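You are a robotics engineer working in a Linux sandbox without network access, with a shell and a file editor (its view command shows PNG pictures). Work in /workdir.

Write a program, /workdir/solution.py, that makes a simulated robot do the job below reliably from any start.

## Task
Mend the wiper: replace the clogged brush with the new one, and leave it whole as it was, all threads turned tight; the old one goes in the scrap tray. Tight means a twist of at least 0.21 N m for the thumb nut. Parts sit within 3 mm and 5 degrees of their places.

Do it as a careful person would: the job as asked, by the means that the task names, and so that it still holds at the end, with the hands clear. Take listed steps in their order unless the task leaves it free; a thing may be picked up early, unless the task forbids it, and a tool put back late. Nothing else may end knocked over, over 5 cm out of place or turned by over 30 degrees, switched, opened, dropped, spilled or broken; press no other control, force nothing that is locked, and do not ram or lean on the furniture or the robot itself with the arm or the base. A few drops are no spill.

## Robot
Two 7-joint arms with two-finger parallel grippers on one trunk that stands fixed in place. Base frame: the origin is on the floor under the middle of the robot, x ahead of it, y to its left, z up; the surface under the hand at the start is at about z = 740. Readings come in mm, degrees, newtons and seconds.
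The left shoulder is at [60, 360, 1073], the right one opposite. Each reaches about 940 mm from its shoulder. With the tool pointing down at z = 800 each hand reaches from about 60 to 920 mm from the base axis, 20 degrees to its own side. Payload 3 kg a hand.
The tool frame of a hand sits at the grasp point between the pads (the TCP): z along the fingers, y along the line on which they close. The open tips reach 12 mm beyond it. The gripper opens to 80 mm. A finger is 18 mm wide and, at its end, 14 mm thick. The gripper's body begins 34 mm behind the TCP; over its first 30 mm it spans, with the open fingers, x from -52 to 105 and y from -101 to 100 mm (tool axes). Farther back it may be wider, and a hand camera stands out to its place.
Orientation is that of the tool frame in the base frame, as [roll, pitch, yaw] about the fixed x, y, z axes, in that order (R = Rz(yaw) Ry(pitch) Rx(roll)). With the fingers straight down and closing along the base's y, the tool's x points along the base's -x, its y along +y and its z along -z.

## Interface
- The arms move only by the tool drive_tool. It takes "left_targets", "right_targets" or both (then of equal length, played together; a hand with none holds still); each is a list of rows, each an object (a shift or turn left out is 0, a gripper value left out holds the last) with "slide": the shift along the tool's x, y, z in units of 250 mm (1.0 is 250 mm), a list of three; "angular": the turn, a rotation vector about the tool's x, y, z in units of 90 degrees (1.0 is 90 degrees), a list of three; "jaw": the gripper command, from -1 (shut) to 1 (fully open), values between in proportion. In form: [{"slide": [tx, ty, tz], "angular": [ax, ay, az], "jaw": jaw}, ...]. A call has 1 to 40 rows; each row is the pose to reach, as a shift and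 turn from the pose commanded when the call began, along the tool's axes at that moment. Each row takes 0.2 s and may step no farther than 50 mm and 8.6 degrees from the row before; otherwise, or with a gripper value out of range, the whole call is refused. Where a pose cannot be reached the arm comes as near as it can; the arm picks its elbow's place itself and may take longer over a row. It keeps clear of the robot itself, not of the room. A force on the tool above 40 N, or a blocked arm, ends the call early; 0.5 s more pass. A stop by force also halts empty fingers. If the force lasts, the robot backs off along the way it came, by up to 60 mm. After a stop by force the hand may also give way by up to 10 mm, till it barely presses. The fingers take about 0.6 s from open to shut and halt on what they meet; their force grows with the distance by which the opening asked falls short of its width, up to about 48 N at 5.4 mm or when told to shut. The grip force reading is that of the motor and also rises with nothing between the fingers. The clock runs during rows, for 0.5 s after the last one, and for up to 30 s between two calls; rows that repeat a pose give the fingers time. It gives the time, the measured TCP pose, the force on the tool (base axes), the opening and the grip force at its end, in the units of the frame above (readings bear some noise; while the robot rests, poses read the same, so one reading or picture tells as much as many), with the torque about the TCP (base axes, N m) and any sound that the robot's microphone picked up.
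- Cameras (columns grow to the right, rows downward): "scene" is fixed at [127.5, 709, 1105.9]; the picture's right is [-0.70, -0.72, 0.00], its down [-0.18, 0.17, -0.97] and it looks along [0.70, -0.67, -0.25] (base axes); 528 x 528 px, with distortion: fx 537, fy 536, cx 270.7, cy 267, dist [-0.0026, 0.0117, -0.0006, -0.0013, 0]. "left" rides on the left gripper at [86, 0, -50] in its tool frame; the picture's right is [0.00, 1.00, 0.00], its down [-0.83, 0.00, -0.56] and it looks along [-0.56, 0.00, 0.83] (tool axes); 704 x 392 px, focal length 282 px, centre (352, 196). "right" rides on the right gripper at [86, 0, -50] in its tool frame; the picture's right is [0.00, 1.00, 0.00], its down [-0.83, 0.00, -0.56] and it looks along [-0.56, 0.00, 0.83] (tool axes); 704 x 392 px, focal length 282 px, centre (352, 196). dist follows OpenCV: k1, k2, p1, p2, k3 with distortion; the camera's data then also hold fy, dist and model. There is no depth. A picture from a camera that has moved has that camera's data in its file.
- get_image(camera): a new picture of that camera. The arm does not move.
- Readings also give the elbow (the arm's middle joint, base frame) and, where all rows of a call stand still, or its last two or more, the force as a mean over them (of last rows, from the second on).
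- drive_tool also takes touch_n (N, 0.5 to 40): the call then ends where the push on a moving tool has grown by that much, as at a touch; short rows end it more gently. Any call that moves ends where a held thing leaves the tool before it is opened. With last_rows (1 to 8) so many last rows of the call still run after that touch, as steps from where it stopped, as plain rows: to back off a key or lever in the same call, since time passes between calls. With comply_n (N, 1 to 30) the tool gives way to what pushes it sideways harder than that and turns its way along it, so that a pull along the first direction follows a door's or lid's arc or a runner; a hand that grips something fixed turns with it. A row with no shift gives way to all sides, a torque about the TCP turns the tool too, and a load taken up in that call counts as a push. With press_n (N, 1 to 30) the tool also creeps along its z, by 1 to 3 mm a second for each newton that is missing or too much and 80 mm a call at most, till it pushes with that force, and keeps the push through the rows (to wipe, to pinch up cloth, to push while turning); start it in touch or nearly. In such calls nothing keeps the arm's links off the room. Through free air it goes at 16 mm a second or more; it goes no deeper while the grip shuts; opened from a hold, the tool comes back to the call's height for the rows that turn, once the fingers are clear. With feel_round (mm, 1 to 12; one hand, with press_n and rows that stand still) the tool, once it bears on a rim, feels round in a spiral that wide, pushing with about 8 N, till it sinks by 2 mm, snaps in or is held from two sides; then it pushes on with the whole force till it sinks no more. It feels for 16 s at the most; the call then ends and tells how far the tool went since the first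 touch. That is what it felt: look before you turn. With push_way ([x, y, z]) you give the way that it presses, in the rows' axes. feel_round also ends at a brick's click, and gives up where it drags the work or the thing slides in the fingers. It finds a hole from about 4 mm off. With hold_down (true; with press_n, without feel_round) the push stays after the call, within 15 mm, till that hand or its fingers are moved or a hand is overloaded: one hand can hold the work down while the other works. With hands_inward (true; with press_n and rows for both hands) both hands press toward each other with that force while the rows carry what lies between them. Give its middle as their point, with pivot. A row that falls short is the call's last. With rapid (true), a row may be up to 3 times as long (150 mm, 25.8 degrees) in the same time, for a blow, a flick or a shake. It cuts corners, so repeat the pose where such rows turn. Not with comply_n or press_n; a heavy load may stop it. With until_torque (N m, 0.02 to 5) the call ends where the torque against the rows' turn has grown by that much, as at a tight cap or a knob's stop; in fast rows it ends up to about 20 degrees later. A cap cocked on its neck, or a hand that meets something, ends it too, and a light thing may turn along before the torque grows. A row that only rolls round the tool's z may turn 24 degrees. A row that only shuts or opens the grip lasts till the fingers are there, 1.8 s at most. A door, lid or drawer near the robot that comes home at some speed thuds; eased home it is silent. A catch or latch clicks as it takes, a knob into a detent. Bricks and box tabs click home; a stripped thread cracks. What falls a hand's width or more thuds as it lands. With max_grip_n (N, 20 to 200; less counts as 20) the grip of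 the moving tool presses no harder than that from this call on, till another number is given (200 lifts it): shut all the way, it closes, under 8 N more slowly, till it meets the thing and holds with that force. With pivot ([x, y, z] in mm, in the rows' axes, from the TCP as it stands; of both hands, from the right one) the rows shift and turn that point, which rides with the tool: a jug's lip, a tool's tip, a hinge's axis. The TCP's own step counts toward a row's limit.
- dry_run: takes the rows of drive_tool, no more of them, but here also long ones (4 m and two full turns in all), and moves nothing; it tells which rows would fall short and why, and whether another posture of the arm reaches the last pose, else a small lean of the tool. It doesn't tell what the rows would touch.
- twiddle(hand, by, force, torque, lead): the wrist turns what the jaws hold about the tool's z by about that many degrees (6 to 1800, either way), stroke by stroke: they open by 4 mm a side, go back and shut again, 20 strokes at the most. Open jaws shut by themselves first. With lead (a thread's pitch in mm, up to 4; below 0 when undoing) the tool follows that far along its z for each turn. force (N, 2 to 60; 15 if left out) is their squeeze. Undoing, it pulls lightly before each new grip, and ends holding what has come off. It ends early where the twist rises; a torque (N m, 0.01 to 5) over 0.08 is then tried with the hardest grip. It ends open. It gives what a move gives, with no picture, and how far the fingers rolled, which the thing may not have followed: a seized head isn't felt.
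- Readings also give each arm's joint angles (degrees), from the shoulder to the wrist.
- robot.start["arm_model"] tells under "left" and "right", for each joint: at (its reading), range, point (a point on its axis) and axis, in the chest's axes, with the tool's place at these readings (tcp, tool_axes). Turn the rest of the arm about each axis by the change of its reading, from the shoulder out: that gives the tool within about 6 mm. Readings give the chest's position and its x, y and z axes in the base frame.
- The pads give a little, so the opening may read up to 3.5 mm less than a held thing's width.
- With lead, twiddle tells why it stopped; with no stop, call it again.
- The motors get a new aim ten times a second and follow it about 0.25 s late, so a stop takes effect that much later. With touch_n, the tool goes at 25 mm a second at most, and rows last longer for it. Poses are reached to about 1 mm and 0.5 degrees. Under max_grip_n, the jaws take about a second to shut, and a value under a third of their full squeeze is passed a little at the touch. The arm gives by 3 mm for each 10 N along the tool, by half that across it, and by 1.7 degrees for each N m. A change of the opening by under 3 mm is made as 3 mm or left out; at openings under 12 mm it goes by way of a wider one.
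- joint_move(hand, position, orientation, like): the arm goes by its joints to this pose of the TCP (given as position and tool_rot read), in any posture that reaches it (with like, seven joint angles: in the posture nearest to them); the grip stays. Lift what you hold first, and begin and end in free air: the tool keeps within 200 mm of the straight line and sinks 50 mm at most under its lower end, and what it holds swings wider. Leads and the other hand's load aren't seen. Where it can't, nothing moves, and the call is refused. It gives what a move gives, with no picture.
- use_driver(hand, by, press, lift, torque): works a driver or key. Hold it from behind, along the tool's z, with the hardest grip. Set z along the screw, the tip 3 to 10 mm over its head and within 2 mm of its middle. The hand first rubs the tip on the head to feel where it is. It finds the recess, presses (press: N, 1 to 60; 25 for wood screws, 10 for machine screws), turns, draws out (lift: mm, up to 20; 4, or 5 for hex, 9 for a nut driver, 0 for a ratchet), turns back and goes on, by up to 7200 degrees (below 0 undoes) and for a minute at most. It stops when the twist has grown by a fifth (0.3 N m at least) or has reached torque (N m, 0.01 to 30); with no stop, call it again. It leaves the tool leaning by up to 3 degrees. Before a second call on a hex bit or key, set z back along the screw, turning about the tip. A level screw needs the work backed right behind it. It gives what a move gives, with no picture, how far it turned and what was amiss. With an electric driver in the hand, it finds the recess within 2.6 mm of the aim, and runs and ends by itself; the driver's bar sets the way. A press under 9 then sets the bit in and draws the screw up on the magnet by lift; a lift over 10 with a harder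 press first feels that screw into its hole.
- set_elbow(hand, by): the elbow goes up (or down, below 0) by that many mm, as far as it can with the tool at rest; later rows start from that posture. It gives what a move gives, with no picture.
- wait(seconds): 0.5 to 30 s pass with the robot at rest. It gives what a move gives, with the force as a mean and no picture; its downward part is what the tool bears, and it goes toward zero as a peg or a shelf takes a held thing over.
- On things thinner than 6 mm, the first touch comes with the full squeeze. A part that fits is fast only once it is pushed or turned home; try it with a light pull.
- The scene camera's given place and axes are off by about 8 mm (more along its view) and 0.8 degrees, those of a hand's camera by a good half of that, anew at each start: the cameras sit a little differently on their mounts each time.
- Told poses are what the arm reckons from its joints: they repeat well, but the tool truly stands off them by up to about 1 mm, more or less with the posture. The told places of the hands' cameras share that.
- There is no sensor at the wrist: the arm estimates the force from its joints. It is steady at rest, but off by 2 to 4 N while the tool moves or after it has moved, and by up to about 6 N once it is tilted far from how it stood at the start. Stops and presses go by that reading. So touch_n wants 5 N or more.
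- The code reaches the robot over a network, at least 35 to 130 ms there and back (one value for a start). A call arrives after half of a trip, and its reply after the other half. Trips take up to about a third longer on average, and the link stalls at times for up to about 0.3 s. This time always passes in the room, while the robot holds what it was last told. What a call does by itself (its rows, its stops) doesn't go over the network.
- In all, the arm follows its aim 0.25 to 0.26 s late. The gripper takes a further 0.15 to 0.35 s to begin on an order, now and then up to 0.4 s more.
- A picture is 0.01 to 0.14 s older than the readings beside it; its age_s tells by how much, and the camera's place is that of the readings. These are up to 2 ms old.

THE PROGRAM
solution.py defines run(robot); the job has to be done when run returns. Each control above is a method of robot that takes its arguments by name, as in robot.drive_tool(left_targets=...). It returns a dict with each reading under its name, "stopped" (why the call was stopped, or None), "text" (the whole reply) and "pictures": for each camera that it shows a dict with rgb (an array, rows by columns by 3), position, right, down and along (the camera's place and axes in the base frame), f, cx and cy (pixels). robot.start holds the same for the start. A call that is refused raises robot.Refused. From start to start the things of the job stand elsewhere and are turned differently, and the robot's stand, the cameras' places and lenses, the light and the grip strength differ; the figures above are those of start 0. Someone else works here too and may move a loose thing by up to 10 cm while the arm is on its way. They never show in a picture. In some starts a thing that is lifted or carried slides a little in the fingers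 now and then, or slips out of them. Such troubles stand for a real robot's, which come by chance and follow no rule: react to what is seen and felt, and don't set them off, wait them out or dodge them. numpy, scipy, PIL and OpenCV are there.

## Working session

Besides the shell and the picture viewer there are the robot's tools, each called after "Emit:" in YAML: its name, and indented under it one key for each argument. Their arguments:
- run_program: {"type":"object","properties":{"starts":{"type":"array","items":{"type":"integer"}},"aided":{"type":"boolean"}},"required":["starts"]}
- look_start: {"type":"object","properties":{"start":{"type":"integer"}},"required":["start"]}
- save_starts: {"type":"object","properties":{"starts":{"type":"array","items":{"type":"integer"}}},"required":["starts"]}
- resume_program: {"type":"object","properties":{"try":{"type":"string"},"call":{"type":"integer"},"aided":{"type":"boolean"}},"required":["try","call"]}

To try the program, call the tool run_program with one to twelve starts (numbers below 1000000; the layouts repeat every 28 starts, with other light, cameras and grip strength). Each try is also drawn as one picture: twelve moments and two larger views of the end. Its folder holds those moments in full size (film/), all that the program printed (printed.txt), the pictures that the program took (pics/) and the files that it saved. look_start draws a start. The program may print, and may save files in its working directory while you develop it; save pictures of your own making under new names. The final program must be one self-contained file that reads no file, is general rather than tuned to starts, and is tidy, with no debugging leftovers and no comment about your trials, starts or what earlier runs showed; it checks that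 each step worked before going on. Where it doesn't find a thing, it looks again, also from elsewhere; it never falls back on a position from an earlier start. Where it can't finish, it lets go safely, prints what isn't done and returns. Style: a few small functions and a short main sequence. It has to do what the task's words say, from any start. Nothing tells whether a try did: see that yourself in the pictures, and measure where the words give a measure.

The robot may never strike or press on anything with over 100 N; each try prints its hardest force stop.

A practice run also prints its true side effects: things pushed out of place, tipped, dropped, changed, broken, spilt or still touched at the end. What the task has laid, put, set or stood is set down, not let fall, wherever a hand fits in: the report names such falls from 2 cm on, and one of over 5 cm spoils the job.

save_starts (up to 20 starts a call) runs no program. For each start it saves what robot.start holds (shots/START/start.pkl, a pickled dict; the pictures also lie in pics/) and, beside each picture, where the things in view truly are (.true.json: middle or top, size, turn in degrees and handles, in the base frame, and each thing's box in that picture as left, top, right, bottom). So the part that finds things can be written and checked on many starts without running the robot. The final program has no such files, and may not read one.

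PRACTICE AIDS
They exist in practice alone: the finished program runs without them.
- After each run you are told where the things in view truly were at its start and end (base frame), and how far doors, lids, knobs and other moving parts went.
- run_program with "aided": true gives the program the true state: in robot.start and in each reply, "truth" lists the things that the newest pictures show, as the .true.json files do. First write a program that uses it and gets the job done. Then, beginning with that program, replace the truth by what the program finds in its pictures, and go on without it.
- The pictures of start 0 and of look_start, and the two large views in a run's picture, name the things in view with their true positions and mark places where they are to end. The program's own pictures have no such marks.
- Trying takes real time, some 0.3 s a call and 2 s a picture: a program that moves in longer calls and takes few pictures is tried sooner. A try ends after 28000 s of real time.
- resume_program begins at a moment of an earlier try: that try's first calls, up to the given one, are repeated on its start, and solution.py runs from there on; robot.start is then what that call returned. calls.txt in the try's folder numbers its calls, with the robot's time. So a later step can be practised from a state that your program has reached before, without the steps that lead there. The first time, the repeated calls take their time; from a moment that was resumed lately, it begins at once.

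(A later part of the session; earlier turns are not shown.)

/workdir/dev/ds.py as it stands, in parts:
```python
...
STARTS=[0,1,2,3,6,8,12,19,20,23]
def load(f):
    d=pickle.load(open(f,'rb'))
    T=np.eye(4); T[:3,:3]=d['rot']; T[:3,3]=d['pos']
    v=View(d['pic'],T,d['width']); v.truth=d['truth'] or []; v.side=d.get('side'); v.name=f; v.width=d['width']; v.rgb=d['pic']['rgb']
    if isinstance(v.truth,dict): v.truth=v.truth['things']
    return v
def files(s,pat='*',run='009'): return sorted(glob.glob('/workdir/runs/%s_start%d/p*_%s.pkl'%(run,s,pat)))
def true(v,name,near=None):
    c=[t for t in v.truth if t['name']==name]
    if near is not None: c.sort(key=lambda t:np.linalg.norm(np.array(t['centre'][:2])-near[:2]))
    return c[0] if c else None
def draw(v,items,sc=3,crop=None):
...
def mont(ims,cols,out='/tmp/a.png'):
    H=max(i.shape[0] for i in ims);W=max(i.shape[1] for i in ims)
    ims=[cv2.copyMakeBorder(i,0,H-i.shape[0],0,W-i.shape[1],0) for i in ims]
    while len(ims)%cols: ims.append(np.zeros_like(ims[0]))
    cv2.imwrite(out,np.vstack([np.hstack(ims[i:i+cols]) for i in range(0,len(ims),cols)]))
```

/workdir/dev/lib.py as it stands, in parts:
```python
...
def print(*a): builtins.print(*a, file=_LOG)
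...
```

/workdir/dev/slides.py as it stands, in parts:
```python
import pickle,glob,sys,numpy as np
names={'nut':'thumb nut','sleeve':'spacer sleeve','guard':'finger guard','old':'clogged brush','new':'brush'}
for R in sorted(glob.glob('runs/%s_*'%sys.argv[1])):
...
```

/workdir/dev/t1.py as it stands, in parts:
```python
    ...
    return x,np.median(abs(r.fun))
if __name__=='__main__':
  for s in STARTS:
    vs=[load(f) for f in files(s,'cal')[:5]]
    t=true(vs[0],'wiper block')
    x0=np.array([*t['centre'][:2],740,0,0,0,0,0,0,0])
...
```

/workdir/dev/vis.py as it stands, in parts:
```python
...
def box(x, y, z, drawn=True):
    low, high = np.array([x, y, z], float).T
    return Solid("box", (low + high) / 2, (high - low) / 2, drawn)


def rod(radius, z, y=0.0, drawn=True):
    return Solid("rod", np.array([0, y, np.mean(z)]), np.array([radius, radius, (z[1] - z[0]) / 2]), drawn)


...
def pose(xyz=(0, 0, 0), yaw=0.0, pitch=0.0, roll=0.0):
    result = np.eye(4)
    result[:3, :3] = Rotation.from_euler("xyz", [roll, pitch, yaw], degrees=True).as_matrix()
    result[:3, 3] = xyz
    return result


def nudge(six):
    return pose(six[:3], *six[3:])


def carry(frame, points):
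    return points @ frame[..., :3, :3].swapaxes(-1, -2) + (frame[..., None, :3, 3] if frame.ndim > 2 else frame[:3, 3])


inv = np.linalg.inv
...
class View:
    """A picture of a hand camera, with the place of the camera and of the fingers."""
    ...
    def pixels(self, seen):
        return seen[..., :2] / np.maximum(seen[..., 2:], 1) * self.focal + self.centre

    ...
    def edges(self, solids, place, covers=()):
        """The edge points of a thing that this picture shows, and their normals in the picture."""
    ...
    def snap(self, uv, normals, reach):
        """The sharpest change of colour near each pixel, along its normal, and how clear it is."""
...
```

View /tmp/a.png

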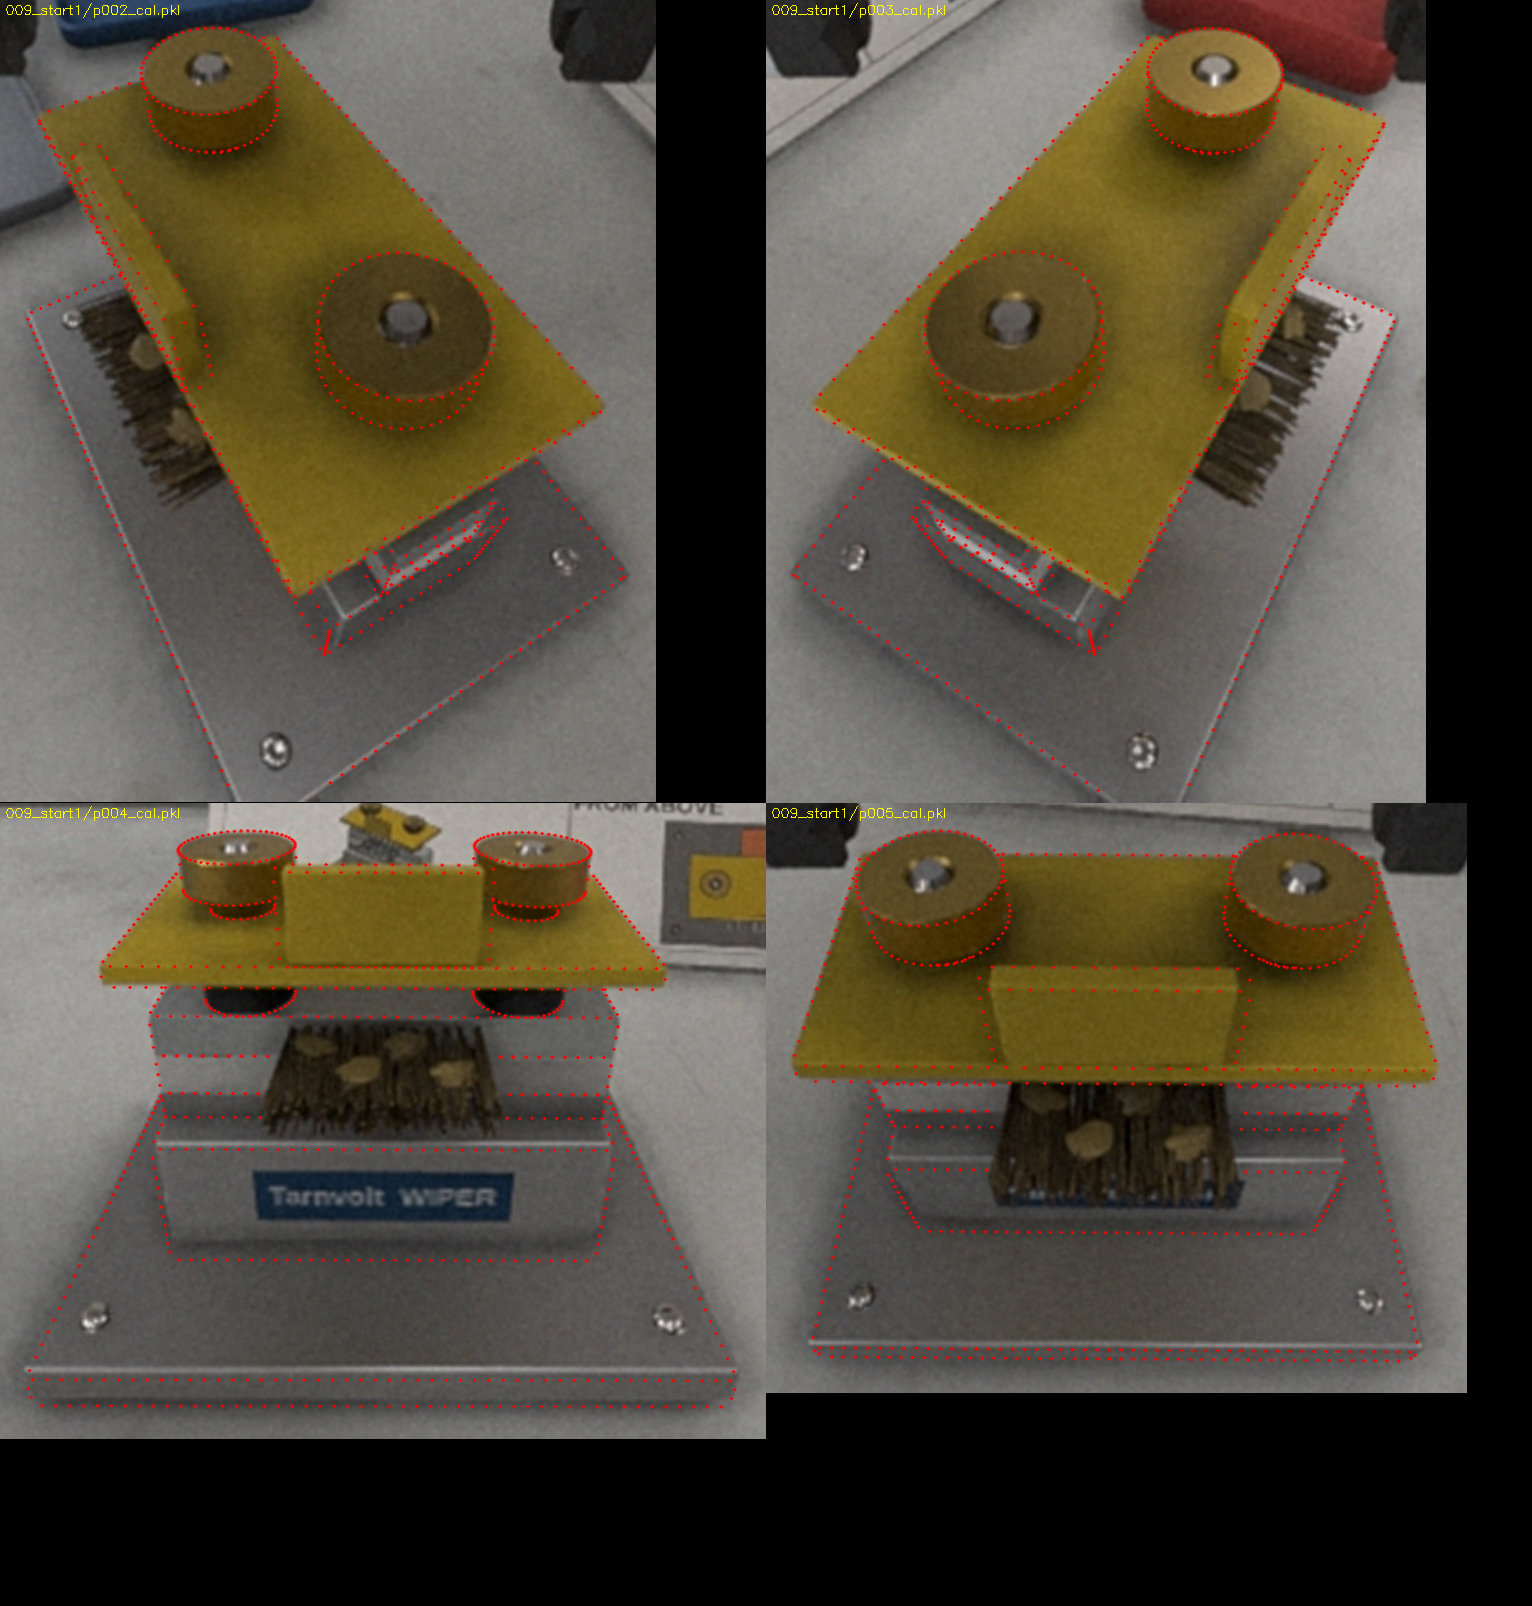

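```bash
cd /workdir/dev && export OMP_NUM_THREADS=1 OPENBLAS_NUM_THREADS=1 && cat > t2.py <<'E'
from ds import *
import sys
D=dict(bx=60,by=85,bz=12,kx=22,ky=60,kz=50,gf=-34,gb=28,gy=60,g0=102,g1=106,t0=-34,t1=-29,ty=20,tz=128,nr=14,n0=113,n1=123,cr=8,c0=106,lab0=24,lab1=40,laby=35,rx=12,ry=60,r1=58,r2=70,r3=82,sr=12,sy=36,str=4,stz=122,fx=55,fy=15,fz=54,f=0.,k1=0.)
def model(D,level,L):
    g=type('D',(),D)
    body=[box((-g.bx,g.bx),(-g.by,g.by),(0,g.bz)),box((-g.kx,g.kx),(-g.ky,g.ky),(g.bz,g.kz)),box((-g.kx-.3,-g.kx-.2),(-g.laby,g.laby),(g.lab0,g.lab1))]
    for y in (g.sy,-g.sy):
        if level<3: body+=[rod(g.str,(g.kz,g.stz),y)]
        if level>=3: body+=[rod(g.nr,(g.n0,g.n1),y),rod(g.cr,(g.c0,g.n0),y)]
    out=[(body,np.eye(4))]
    out+=[([box((-g.rx,g.rx),(-g.ry,g.ry),(g.kz,g.r1)),box((12,g.fx),(-g.fy,g.fy),(g.fz-.2,g.fz))],pose((*L[0:2],0),L[2])),([box((-g.rx,g.rx),(-g.ry,g.ry),(g.r1,g.r2))],pose((*L[3:5],0),L[5]))]
    if level>=1: out+=[([box((-g.rx,g.rx),(-g.ry,g.ry),(g.r2,g.r3)),box((-45,-12),(-26,26),(70,82),False)],pose((*L[6:8],0),L[8]))]
    if level>=2: out+=[([rod(g.sr,(g.r3,g.g0),y) for y in (36,-36)],np.eye(4))]
    if level>=3: out+=[([box((g.gf,g.gb),(-g.gy,g.gy),(g.g0,g.g1)),box((g.t0,g.t1),(-g.ty,g.ty),(g.g1,g.tz))],pose((*L[9:11],0),L[11]))]
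    return out
keys=list(D); d0=np.array([D[k] for k in keys],float); d=d0.copy()
dsig=np.array([3 if k not in('f','k1') else .02 for k in keys]); dsig[keys.index('sy')]=.01
ses=[]
for s in STARTS:
    fs=files(s,'cal')
    for i in range(0,len(fs),5):
        vs=[load(f) for f in fs[i:i+5]]; t=true(vs[0],'wiper block')
        level=3 if true(vs[0],'finger guard')['centre'][2]>800 else 1
        if level==3 and sum(t['centre'][2]>800 for t in vs[0].truth if t['name']=='thumb nut')<2: continue
        x0=np.r_[t['centre'][:2],740,t['yaw']+90,np.zeros(18)]
        ses.append(dict(s=s,vs=vs,level=level,x0=x0,x=x0.copy()))
sig=np.r_[3,3,.7,2,5,5,5,1,1,1,[.4]*12]
def observe(S,reach):
    obs=[];x=S['x'];DD=dict(zip(keys,d));P=pose(x[:3],x[3]);m=model(DD,S['level'],x[10:])
    for v in S['vs']:
        v.camera=v.told@nudge(x[4:10])
        for i,(sol,L) in enumerate(m):
            for j,so in enumerate(sol):
                if not so.drawn: continue
                p,n=v.edges([so],P@L,[(a,P@b) for a,b in m])
                if len(p)==0: continue
                uv=proj(v,carry(inv(v.camera)@P@L,p),DD)
                obs.append((v,i,j,(p-so.middle)/np.maximum(so.half,1e-6),n,*v.snap(uv,n,reach)))
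    return obs
def proj(v,q,DD):
    a=q[:,:2]/q[:,2:]; return a*v.focal*(1+DD['f']+DD['k1']*(a*a).sum(1,keepdims=True))+v.centre
def res(S,obs,x,d):
    DD=dict(zip(keys,d));P=pose(x[:3],x[3]);m=model(DD,S['level'],x[10:]);M=nudge(x[4:10]);C={id(v):inv(v.told@M)@P for v in S['vs']}
    return np.concatenate([((proj(v,carry(C[id(v)]@m[i][1],m[i][0][j].middle+u*m[i][0][j].half),DD)-t)*n).sum(1) for v,i,j,u,n,t,w in obs])
for it,reach in enumerate([20,16,12,8,6,4,4,3,3,3,2,2,2,2]):
    H=np.diag(1/dsig**2);g=-(d-d0)/dsig**2;keep=[]
    free=it>=5
    for S in ses:
        obs=observe(S,reach);x=S['x'];r=res(S,obs,x,d);w=np.concatenate([o[-1] for o in obs]);w=w/(1+(r/(reach/4))**2)/4/(reach/2)**2
        Jx=np.array([(res(S,obs,x+e*1e-3,d)-r)/1e-3 for e in np.eye(len(x))]).T
        Jd=np.array([(res(S,obs,x,d+e*1e-4)-r)/1e-4 if free else 0*r for e in np.eye(len(d))]).T
        A=Jx.T@(w[:,None]*Jx)+np.diag(1/sig**2);B=Jx.T@(w[:,None]*Jd);gx=-Jx.T@(w*r)-(x-S['x0'])/sig**2
        Ai=inv(A);H+=Jd.T@(w[:,None]*Jd)-B.T@Ai@B;g+=-Jd.T@(w*r)-B.T@Ai@gx;keep.append((Ai,B,gx));S['e']=np.median(abs(r));S['sd']=np.sqrt(np.diag(Ai))
    dd=np.linalg.solve(H,g);d+=dd*1.3
    for S,(Ai,B,gx) in zip(ses,keep): S['x']=S['x']+Ai@(gx-B@dd)*1.3
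print({k:round(float(a),4 if k in('f','k1') else 2) for k,a in zip(keys,d)})
for S in ses: print(S['s'],S['vs'][0].side,S['level'],(S['x']-S['x0'])[:10],S['x'][16:],round(S['e'],2))
print(ses[0]['sd'])
pickle.dump({(S['s'],S['vs'][0].side):S['x'][4:10] for S in ses},open('he.pkl','wb'))
ims=[]
for S in (ses[2],ses[3]):
    x=S['x'];P=pose(x[:3],x[3]);m=[(a,P@b) for a,b in model(dict(zip(keys,d)),S['level'],x[10:])]
    ims+=[draw(v,[(a,b,m) for a,b in m],2.5) for v in (S['vs'][1],S['vs'][3])]
mont(ims,2)
E
time python t2.py
```

```text
{'bx': 59.35, 'by': 85.09, 'bz': 11.5, 'kx': 21.2, 'ky': 60.15, 'kz': 48.73, 'gf': -34.14, 'gb': 27.86, 'gy': 60.05, 'g0': 101.02, 'g1': 105.24, 't0': -34.33, 't1': -29.37, 'ty': 19.79, 'tz': 126.28, 'nr': 13.57, 'n0': 111.57, 'n1': 121.35, 'cr': 7.47, 'c0': 105.64, 'lab0': 20.53, 'lab1': 38.42, 'laby': 35.28, 'rx': 12.01, 'ry': 60.16, 'r1': 56.49, 'r2': 69.06, 'r3': 80.5, 'sr': 11.43, 'sy': 36.01, 'str': 3.85, 'stz': 120.76, 'fx': 55.91, 'fy': 13.25, 'fz': 52.56, 'f': -0.0076, 'k1': -0.0079}
0 left 3 [-0.13  0.01  0.84  0.04  3.38  1.44 10.23 -0.07  0.4  -0.56] [ 0.15 -0.03  0.03 -0.05 -0.01 -0.03] 0.41
0 right 1 [ 0.87  0.37  1.21 -0.13  1.16  3.66 -2.73  0.31 -0.49  0.25] [-0.21  0.01  0.1   0.    0.    0.  ] 0.36
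1 left 3 [-0.5  -0.12 -0.03 -0.01 -0.75 -3.12 -5.87 -0.39 -0.24  0.11] [ 0.13 -0.04  0.    0.02 -0.06 -0.02] 0.35
1 right 1 [ 0.23  0.1   1.19 -0.53 -2.16 -4.54 -0.56 -0.02 -0.72  0.02] [-0.1   0.05  0.    0.    0.    0.  ] 0.35
2 left 3 [ 0.01 -0.04  1.22 -0.03 -6.24  0.04 -3.36 -0.01 -0.2  -0.68] [ 0.16  0.01 -0.02 -0.    0.01  0.01] 0.39
2 right 1 [ 1.04  0.65  1.63  0.12 -2.3   4.46 -7.42  0.04 -0.1  -0.17] [ 0.1   0.07 -0.04  0.    0.    0.  ] 0.36
3 left 3 [ 0.13  0.6   0.42  0.1   1.01  2.47  1.05  0.15 -0.16 -0.08] [ 0.29 -0.04 -0.02  0.02 -0.13  0.  ] 0.36
3 right 1 [ 0.19  0.1   0.89  0.08  0.95  0.66 -3.12  0.4   0.05  0.15] [ 0.08  0.17 -0.04  0.    0.    0.  ] 0.42
6 left 3 [ 0.16  0.67 -0.02  0.48  2.84 -3.06  2.57  0.08  0.35  0.16] [-0.15 -0.18 -0.03 -0.01 -0.1   0.11] 0.41
8 left 3 [ 0.35 -0.07  0.82 -0.37  0.54 -7.32  2.92  0.64  0.04 -0.33] [-0.03  0.05 -0.01 -0.04 -0.06  0.03] 0.43
8 right 1 [ 0.56  0.29 -0.95 -0.12 -1.97  1.32 -2.73  0.1  -0.07  0.31] [-0.02  0.02  0.16  0.    0.    0.  ] 0.37
12 left 3 [-0.76 -0.32  0.58  0.35  1.47 -1.09 -3.89 -0.39  0.49 -0.31] [ 0.   -0.09  0.01  0.02 -0.08 -0.04] 0.36
12 right 1 [ 0.34 -2.06  1.25 -1.15 -4.16  8.89 -4.96  0.44 -0.33  0.56] [0.07 0.08 0.11 0.   0.   0.  ] 0.38
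19 left 3 [ 0.67  0.33 -1.37 -0.62  0.31 -3.62  9.11  0.43 -0.07  0.02] [-0.02 -0.22 -0.06  0.03 -0.13  0.08] 0.46
20 right 3 [ 0.3   0.27  0.84 -0.21 -0.91  5.55 -1.44  0.15  0.15 -0.39] [ 0.14 -0.16  0.01 -0.04 -0.04  0.01] 0.4
23 left 3 [-0.05 -0.14  0.74 -0.22 -0.2  -0.67 -0.53  0.78  0.39  0.23] [ 0.26  0.01 -0.06  0.03 -0.08  0.04] 0.39
23 right 1 [ 0.15  0.41  1.17  0.25 -4.71  0.99 -1.81  0.02  0.16 -0.19] [0.21 0.14 0.03 0.   0.   0.  ] 0.34
[0.06 0.06 0.17 0.12 0.16 0.15 0.15 0.08 0.06 0.04 0.2  0.17 0.22 0.18 0.14 0.2  0.23 0.14 0.24 0.07 0.08 0.09]
real	0m53.171s
user	0m52.061s
sys	0m0.429s
```

View /tmp/a.png

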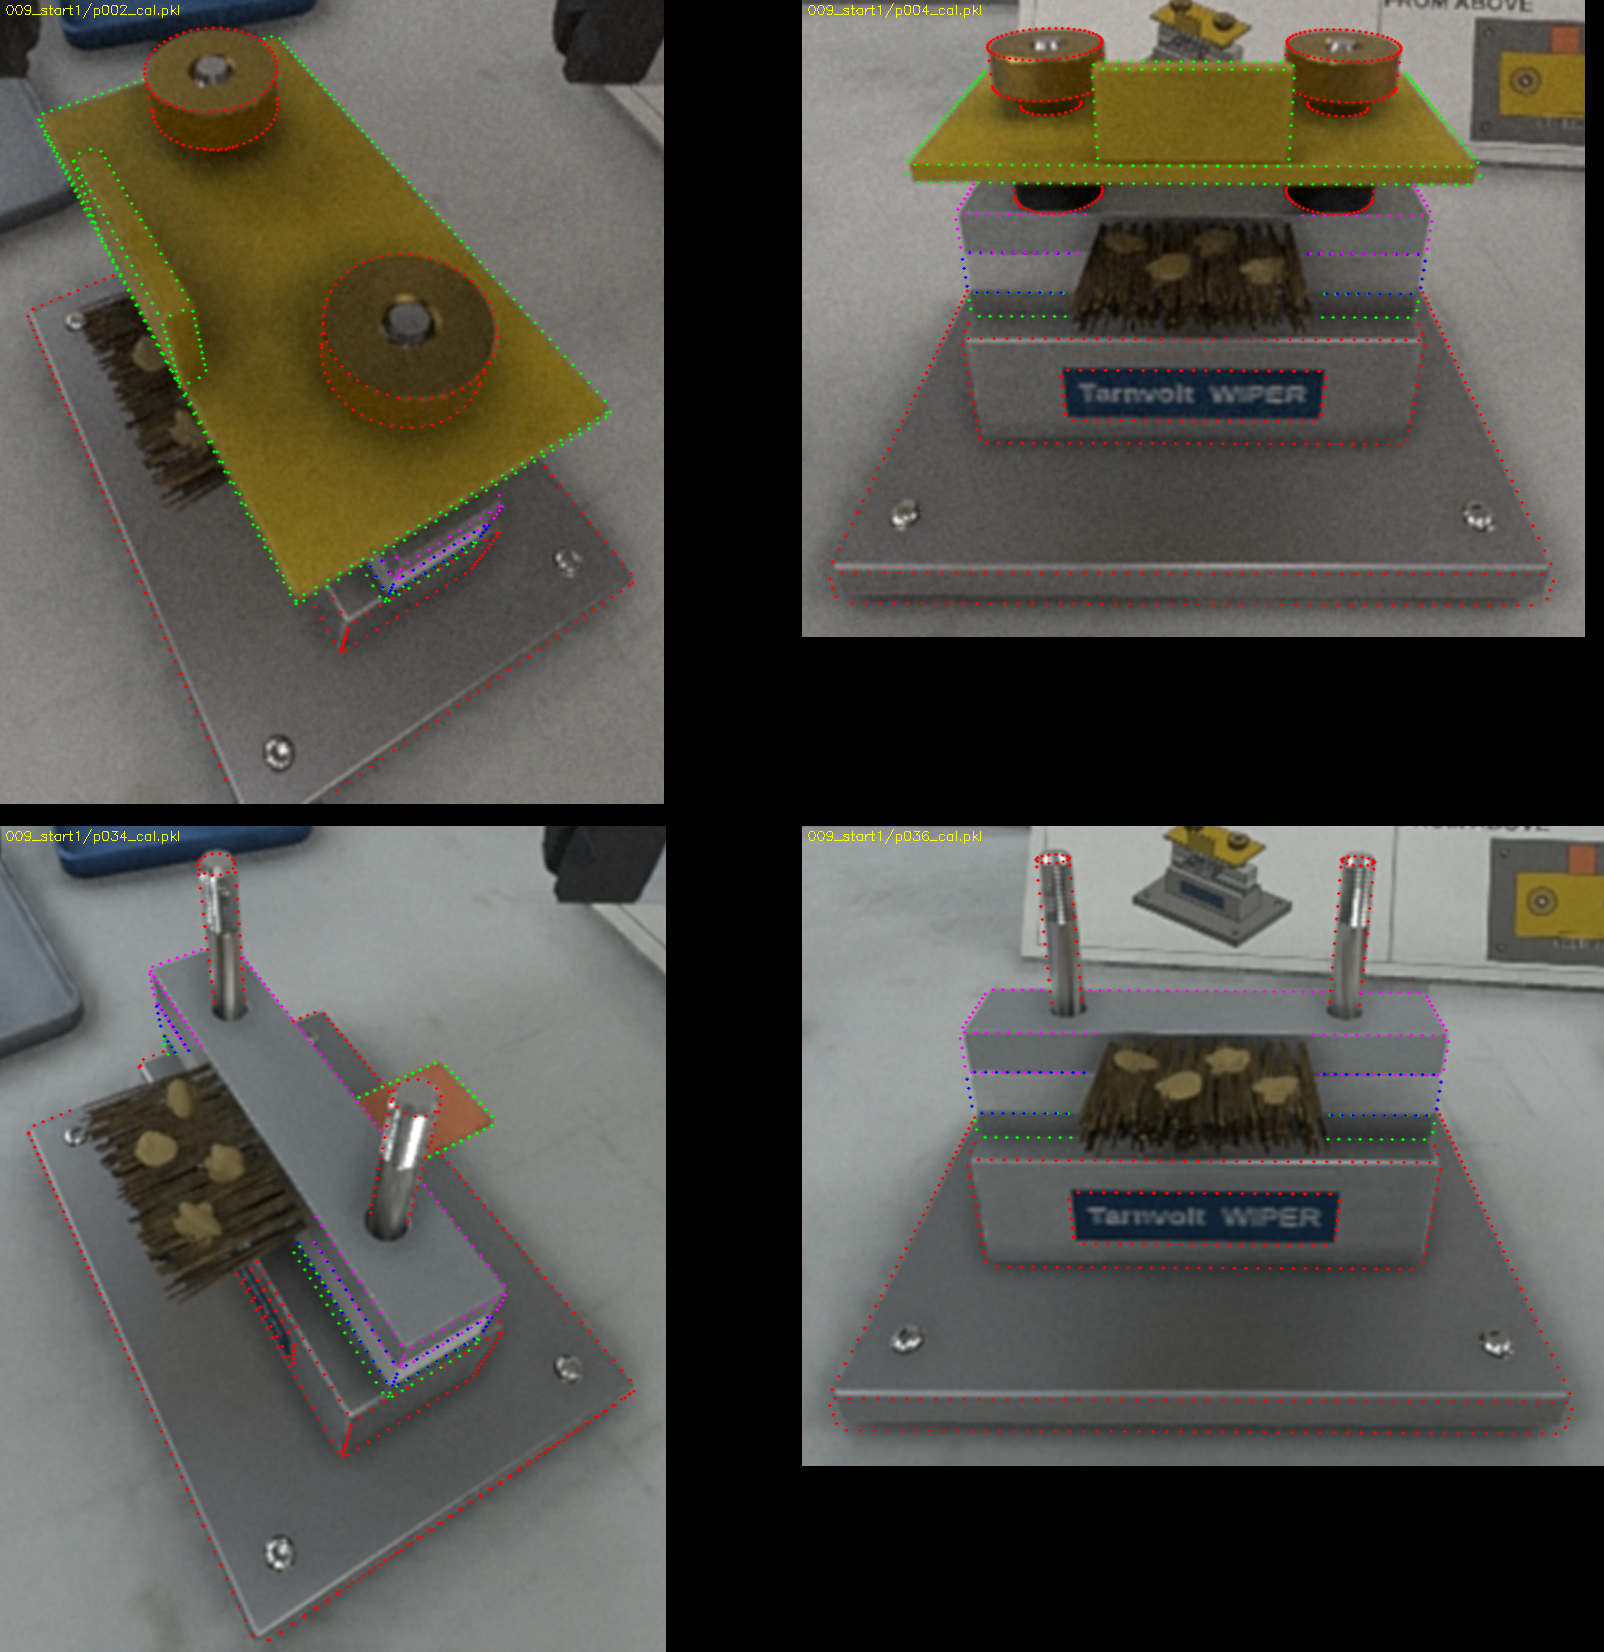

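```bash
cd /workdir/dev && export OMP_NUM_THREADS=1 OPENBLAS_NUM_THREADS=1 && python - <<'E'
import pickle,glob
S=set()
for f in sorted(glob.glob('/workdir/shots/*/start.pkl')):
    d=pickle.load(open(f,'rb'))
    for c in ('left','right'):
        p=d['pictures'][c]; S.add((tuple(p),p['f'],p['cx'],p['cy'],p['rgb'].shape))
print(S)
E
cat > t3.py <<'E'
from ds import *
he=pickle.load(open('he.pkl','rb'))
def model():
    body=[box((-34,28),(-60,60),(102,106.5)),box((-34,-29),(-20,20),(106.5,127.5)),box((-60,60),(-85,85),(0,12)),box((-22,22),(-60,60),(12,50)),box((-22.3,-22.2),(-35,35),(22,40)),box((-12,12),(-60,60),(50,58)),box((-12,12),(-60,60),(58,70)),box((-12,12),(-60,60),(70,82)),box((-45,-12),(-26,26),(70,82),False)]
    for y in (36,-36): body+=[rod(12,(82,102),y),rod(13.7,(113,122.6),y),rod(7.5,(107,113),y)]
    return body
solids=model()
for s in STARTS:
  vs=[load(f) for f in files(s,'cal')[:5]]
  t=true(vs[0],'wiper block');P=pose([*t['centre'][:2],740])
  for lens in (0,1):
    x=np.zeros(34); out=[]
    def pr(v,q,y):
        a=q[:,:2]/q[:,2:]; return a*v.focal*(1+y[30]/100+y[31]/100*(a*a).sum(1,keepdims=True))+v.centre+y[32:34]
    M=nudge(he[s,vs[0].side])
    for reach in (5,4,3,2,2,2,2):
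        obs=[]
        for i,v in enumerate(vs):
            v.camera=v.told@M@nudge(x[6*i:6*i+6]); p,n=v.edges(solids,P); uv=pr(v,carry(inv(v.camera)@P,p),x); obs.append((v,p,n,*v.snap(uv,n,reach)))
        sg=np.r_[[3,3,3,1,1,1]*5,[3,3,10,10] if lens else [1e-3]*4]
        def res(y): return np.concatenate([y/sg]+[w*((pr(v,carry(inv(v.told@M@nudge(y[6*i:6*i+6]))@P,p),y)-t)*n).sum(1) for i,(v,p,n,t,w) in enumerate(obs)])
        r=least_squares(res,x,loss='cauchy',f_scale=reach/4,max_nfev=8);x=r.x
    ww=np.concatenate([o[-1] for o in obs]); rr=r.fun[34:]
    print(s,lens,x[30:],np.median(abs(rr[ww>.7]/ww[ww>.7])).round(3), x[:30].reshape(5,6).std(0))
E
time python t3.py
```

```text
{(('position', 'right', 'down', 'along', 'f', 'cx', 'cy', 'age_s', 'rgb'), 282.5, 352.0, 196.0, (392, 704, 3))}
0 0 [-0. -0. -0. -0.] 0.328 [0.59 0.28 0.45 0.15 0.23 0.06]
0 1 [-0.51  0.19 -0.6  -0.29] 0.321 [0.58 0.28 0.33 0.15 0.22 0.06]
1 0 [-0.63 -0.   -0.   -0.  ] 0.311 [0.92 0.3  0.12 0.11 0.25 0.08]
1 1 [-0.53 -0.23 -1.5  -1.13] 0.306 [0.96 0.29 0.12 0.09 0.26 0.07]
2 0 [-0. -0. -0. -0.] 0.33 [0.57 0.62 0.3  0.08 0.23 0.07]
2 1 [-0.37 -0.73 -2.27 -0.55] 0.326 [0.63 0.61 0.2  0.05 0.23 0.07]
3 0 [-0.58 -0.   -0.   -0.  ] 0.337 [0.56 0.38 0.32 0.09 0.21 0.11]
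3 1 [-0.51 -0.39 -1.4  -0.4 ] 0.324 [0.54 0.34 0.34 0.08 0.2  0.07]
6 0 [-0.69  0.   -0.   -0.  ] 0.342 [0.66 0.42 0.28 0.06 0.25 0.11]
6 1 [-0.24 -0.5  -0.97 -1.82] 0.329 [0.64 0.44 0.29 0.05 0.27 0.11]
8 0 [-0.2 -0.  -0.  -0. ] 0.332 [0.35 0.41 0.2  0.09 0.19 0.11]
8 1 [-0.04 -0.78 -1.13 -0.94] 0.322 [0.39 0.41 0.29 0.08 0.2  0.12]
12 0 [-0. -0. -0. -0.] 0.306 [0.92 0.57 0.33 0.1  0.22 0.07]
12 1 [-0.5  -0.34 -0.88 -1.36] 0.282 [0.96 0.66 0.29 0.07 0.23 0.12]
19 0 [-0.39 -0.   -0.   -0.  ] 0.331 [0.79 0.44 0.4  0.08 0.29 0.05]
19 1 [-0.36 -0.39 -1.42 -1.5 ] 0.344 [0.83 0.46 0.51 0.08 0.32 0.07]
20 0 [-0.27 -0.   -0.   -0.  ] 0.303 [0.57 0.2  0.52 0.12 0.18 0.04]
20 1 [-0.21 -0.77 -1.39 -0.8 ] 0.288 [0.64 0.22 0.52 0.1  0.2  0.05]
23 0 [-0. -0. -0. -0.] 0.372 [0.7  0.11 0.36 0.08 0.23 0.06]
23 1 [-0.54 -0.48 -0.89 -0.55] 0.356 [0.7  0.17 0.23 0.05 0.24 0.06]
real	0m33.070s
user	0m32.911s
sys	0m0.084s
```

```bash
cd /workdir/dev && export OMP_NUM_THREADS=1 OPENBLAS_NUM_THREADS=1 && cat > t4.py <<'E'
from ds import *
import vis
from scipy.ndimage import gaussian_filter1d as gf
he=pickle.load(open('he.pkl','rb'))
CFG=dict(c=0,g=1,s=1.4)
def snap(self, uv, normals, reach):
    steps = np.arange(-reach - 3, reach + 3.1, 0.5)
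    profile = 0
    for aside in (-1.5, -0.5, 0.5, 1.5):
        grid = (uv + aside * normals[:, ::-1] * [1, -1])[:, None] + steps[:, None] * normals[:, None]
        profile = profile + cv2.remap(self.lin, grid.astype(np.float32), None, cv2.INTER_CUBIC, borderMode=cv2.BORDER_REPLICATE) / 4
    s=CFG['s']
    slope=np.sqrt((gf(profile,s,axis=1,order=1,truncate=5)**2).sum(2)+(CFG['c']**2*(gf(profile,s,axis=1,order=2,truncate=6)**2).sum(2)))[:,5:-5]*2
    before, here, after = slope[:, :-2], slope[:, 1:-1], slope[:, 2:]
    st=steps[6:-6]
    peaks = np.sqrt(here) * ((here > before) & (here >= after)) * np.exp(-0.7 * (st / reach) ** 2)
    at = np.arange(len(uv)), peaks.argmax(1)
    bend = np.maximum(2 * here[at] - before[at] - after[at], 1e-3)
    offset = st[at[1]] + np.clip(0.25 * (after[at] - before[at]) / bend, -0.5, 0.5)
    clear = (peaks[at] > 0) * here[at] ** 2 / (here[at] ** 2 + 36)
    return uv + offset[:, None] * normals, clear
View.snap=snap
def model():
    body=[box((-34,28),(-60,60),(102.3,106.5)),box((-34,-29),(-20,20),(106.5,127.8)),box((-59.7,59.7),(-84.7,84.7),(0,11.7)),box((-21.7,21.7),(-59.7,59.7),(11.7,49.7)),box((-22.3,-22.2),(-35,35),(22,40)),box((-12,12),(-60,60),(50,58)),box((-12,12),(-60,60),(58,70.1)),box((-12,12),(-60,60),(70.1,82.2)),box((-45,-12),(-26,26),(70,82),False)]
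    for y in (36,-36): body+=[rod(11.6,(82.2,102.3),y),rod(13.7,(113,122.6),y),rod(7.5,(107,113),y)]
    return body
solids=model()
def prep(v): v.lin=(110*(v.rgb.astype(np.float32)/110)**CFG['g']/CFG['g']).astype(np.float32)
if __name__=='__main__':
  V={s:[load(f) for f in files(s,'cal')[:5]] for s in STARTS[:6]}
  for cfg in [dict(c=0,g=1,s=1.4),dict(c=0,g=2.2,s=1.4),dict(c=0,g=.6,s=1.4),dict(c=2,g=1,s=1.4),dict(c=3,g=1,s=1.4),dict(c=2.5,g=2.2,s=1.4),dict(c=2.5,g=1,s=2)]:
    CFG.update(cfg);E=[];X=[]
    for s,vs in V.items():
        t=true(vs[0],'wiper block');x=np.r_[t['centre'][:2],740,0,he[s,vs[0].side]];x0=x.copy()
        for v in vs: prep(v)
        for reach in (5,4,3,2,2,2,2):
            obs=[]
            for i,v in enumerate(vs):
                P=pose(x[:3],x[3]);v.camera=v.told@nudge(x[4:]); p,n=v.edges(solids,P); uv=v.pixels(carry(inv(v.camera)@P,p)); obs.append((v,p,n,*v.snap(uv,n,reach)))
            def res(y): return np.concatenate([w*((v.pixels(carry(inv(v.told@nudge(y[4:]))@pose(y[:3],y[3]),p))-t)*n).sum(1) for v,p,n,t,w in obs])
            r=least_squares(res,x,loss='cauchy',f_scale=reach/4,max_nfev=8);x=r.x
        ww=np.concatenate([o[-1] for o in obs]); rr=r.fun
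        E.append(np.median(abs(rr[ww>.7]/ww[ww>.7])));X.append((x-x0)[:4])
    print(cfg,np.round(E,3),np.mean(E).round(3),np.mean(X,0),np.std(X,0))
E
time python t4.py
```

```text
{'c': 0, 'g': 1, 's': 1.4} [0.47 0.4  0.45 0.44 0.44 0.48] 0.447 [ 0.02  0.13 -0.53  0.1 ] [0.24 0.3  0.54 0.27]
{'c': 0, 'g': 2.2, 's': 1.4} [0.47 0.33 0.41 0.42 0.44 0.48] 0.425 [ 0.03  0.16 -0.48  0.12] [0.24 0.3  0.58 0.27]
{'c': 0, 'g': 0.6, 's': 1.4} [0.5  0.44 0.47 0.48 0.45 0.49] 0.471 [ 0.04  0.12 -0.49  0.1 ] [0.25 0.31 0.47 0.27]
{'c': 2, 'g': 1, 's': 1.4} [0.38 0.35 0.34 0.39 0.36 0.37] 0.367 [ 0.01  0.2  -0.81  0.  ] [0.25 0.32 0.66 0.3 ]
{'c': 3, 'g': 1, 's': 1.4} [0.39 0.4  0.38 0.39 0.39 0.41] 0.393 [ 0.07  0.27 -0.21 -0.05] [0.21 0.33 0.55 0.33]
{'c': 2.5, 'g': 2.2, 's': 1.4} [0.35 0.35 0.35 0.33 0.36 0.39] 0.356 [ 0.03  0.25 -0.65  0.02] [0.24 0.32 0.53 0.29]
{'c': 2.5, 'g': 1, 's': 2} [0.35 0.34 0.33 0.39 0.38 0.38] 0.362 [ 0.01  0.23 -0.75  0.  ] [0.22 0.31 0.67 0.27]
real	0m47.680s
user	0m47.457s
sys	0m0.167s
```

```bash
cd /workdir/dev && export OMP_NUM_THREADS=1 OPENBLAS_NUM_THREADS=1 && sed -e 's/^import sys/import sys,t4; t4.CFG.update(c=2.2,g=2.2,s=1.4)/' -e 's/        x0=np.r_/        [t4.prep(v) for v in vs]; x0=np.r_/' -e "s/else .02 for/else .0001 for/" -e "s/dsig\[keys.index('sy')\]=.01/dsig[keys.index('sy')]=.01; dsig[keys.index('r3')]=.01/" t2.py > t5.py && cat >> t5.py <<'E'
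ims=[]
for S in (ses[2],ses[4]):
  obs=observe(S,2)
  for v in S['vs'][1:4]:
    sc=2;im=cv2.resize(v.rgb[:,:,::-1],None,fx=sc,fy=sc,interpolation=cv2.INTER_CUBIC)
    for o in obs:
        if o[0] is not v: continue
        r=res(S,[o],S['x'],d)
        for t,n,w,e in zip(o[5],o[4],o[6],r):
            if w>.4: cv2.line(im,tuple(((t+.5)*sc*16).astype(int)),tuple(((t+.5-n*e*8)*sc*16).astype(int)),(0,0,255),1,cv2.LINE_AA,4)
    ims.append(im[::-1,::-1][140:,380:1020].copy())
mont(ims,3)
E
time python t5.py
```

```text
{'bx': 58.91, 'by': 84.39, 'bz': 13.11, 'kx': 21.46, 'ky': 59.62, 'kz': 49.39, 'gf': -34.19, 'gb': 28.0, 'gy': 60.1, 'g0': 102.19, 'g1': 106.58, 't0': -34.23, 't1': -29.57, 'ty': 19.77, 'tz': 127.7, 'nr': 13.65, 'n0': 112.84, 'n1': 122.56, 'cr': 7.55, 'c0': 106.79, 'lab0': 21.53, 'lab1': 40.29, 'laby': 35.41, 'rx': 11.83, 'ry': 59.9, 'r1': 57.68, 'r2': 69.52, 'r3': 82.0, 'sr': 12.21, 'sy': 36.0, 'str': 3.7, 'stz': 122.04, 'fx': 55.17, 'fy': 13.14, 'fz': 54.36, 'f': -0.0, 'k1': -0.0}
0 left 3 [-0.08  0.05  0.06 -0.07  3.4   1.87  8.72  0.    0.42 -0.5 ] [-0.13  0.01  0.02 -0.01 -0.02 -0.06] 0.32
0 right 1 [ 0.51  0.31  0.75  0.07  1.23  3.64 -4.47  0.3  -0.52  0.13] [-0.12  0.09  0.01  0.    0.    0.  ] 0.34
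1 left 3 [-0.33 -0.13 -1.02  0.02 -0.75 -2.85 -7.27 -0.42 -0.23  0.15] [-0.21  0.04 -0.03 -0.07  0.07  0.02] 0.33
1 right 1 [ 0.43  0.15  0.11 -0.53 -2.09 -4.15 -2.02 -0.02 -0.73  0.1 ] [-0.26  0.05 -0.04  0.    0.    0.  ] 0.31
2 left 3 [ 0.12  0.04  0.6   0.05 -6.36  0.47 -4.94 -0.03 -0.11 -0.67] [-0.07 -0.02 -0.06  0.02  0.15  0.09] 0.33
2 right 1 [ 1.03  0.58  0.64  0.18 -2.07  4.43 -9.08  0.03 -0.2  -0.22] [ 0.24  0.15 -0.1   0.    0.    0.  ] 0.34
3 left 3 [ 0.2   0.56 -0.61  0.11  1.09  2.56 -0.34  0.18 -0.18 -0.07] [-0.12  0.06 -0.01 -0.03 -0.03 -0.05] 0.28
3 right 1 [-0.02  0.08  0.27  0.1   1.05  0.54 -4.57  0.38  0.01  0.01] [ 0.13  0.19 -0.07  0.    0.    0.  ] 0.36
6 left 3 [ 0.02  0.73 -0.58  0.7   2.86 -2.72  1.04  0.02  0.33  0.17] [ 0.01 -0.2   0.17  0.16 -0.05 -0.04] 0.33
8 left 3 [ 0.35 -0.15  0.15 -0.4   0.65 -6.9   1.48  0.58 -0.02 -0.3 ] [-0.13  0.01  0.   -0.06 -0.07  0.07] 0.34
8 right 1 [ 0.16  0.37 -1.14  0.34 -2.53  1.54 -4.49 -0.05  0.1   0.22] [ 0.2  -0.08  0.03  0.    0.    0.  ] 0.32
12 left 3 [-0.61 -0.4  -0.33  0.4   1.6  -0.64 -5.39 -0.43  0.44 -0.22] [-0.11 -0.04 -0.02 -0.02  0.19 -0.09] 0.31
12 right 1 [ 0.48 -1.6   1.04 -0.88 -4.17  9.48 -6.33  0.35 -0.24  0.5 ] [ 0.11  0.21 -0.08  0.    0.    0.  ] 0.37
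19 left 3 [ 0.67  0.29 -2.07 -0.42  0.41 -3.28  7.57  0.34 -0.13  0.03] [-0.17 -0.36 -0.12  0.03 -0.1   0.01] 0.36
20 right 3 [ 0.32  0.22  0.06 -0.21 -0.62  5.72 -2.92  0.2   0.03 -0.39] [-0.13 -0.08  0.01 -0.03  0.06 -0.13] 0.32
23 left 3 [-0.01 -0.22 -0.3  -0.19 -0.12 -0.67 -1.84  0.83  0.36  0.2 ] [-0.05  0.06 -0.08 -0.01 -0.02  0.04] 0.32
23 right 1 [-0.01  0.5   0.47 -0.14 -4.42  1.47 -3.29  0.34  0.07 -0.1 ] [ 0.29  0.12 -0.02  0.    0.    0.  ] 0.36
[0.05 0.06 0.15 0.12 0.15 0.13 0.13 0.08 0.06 0.04 0.2  0.14 0.22 0.18 0.13 0.21 0.19 0.14 0.23 0.06 0.07 0.09]
real	0m57.830s
user	0m57.131s
sys	0m0.553s
```

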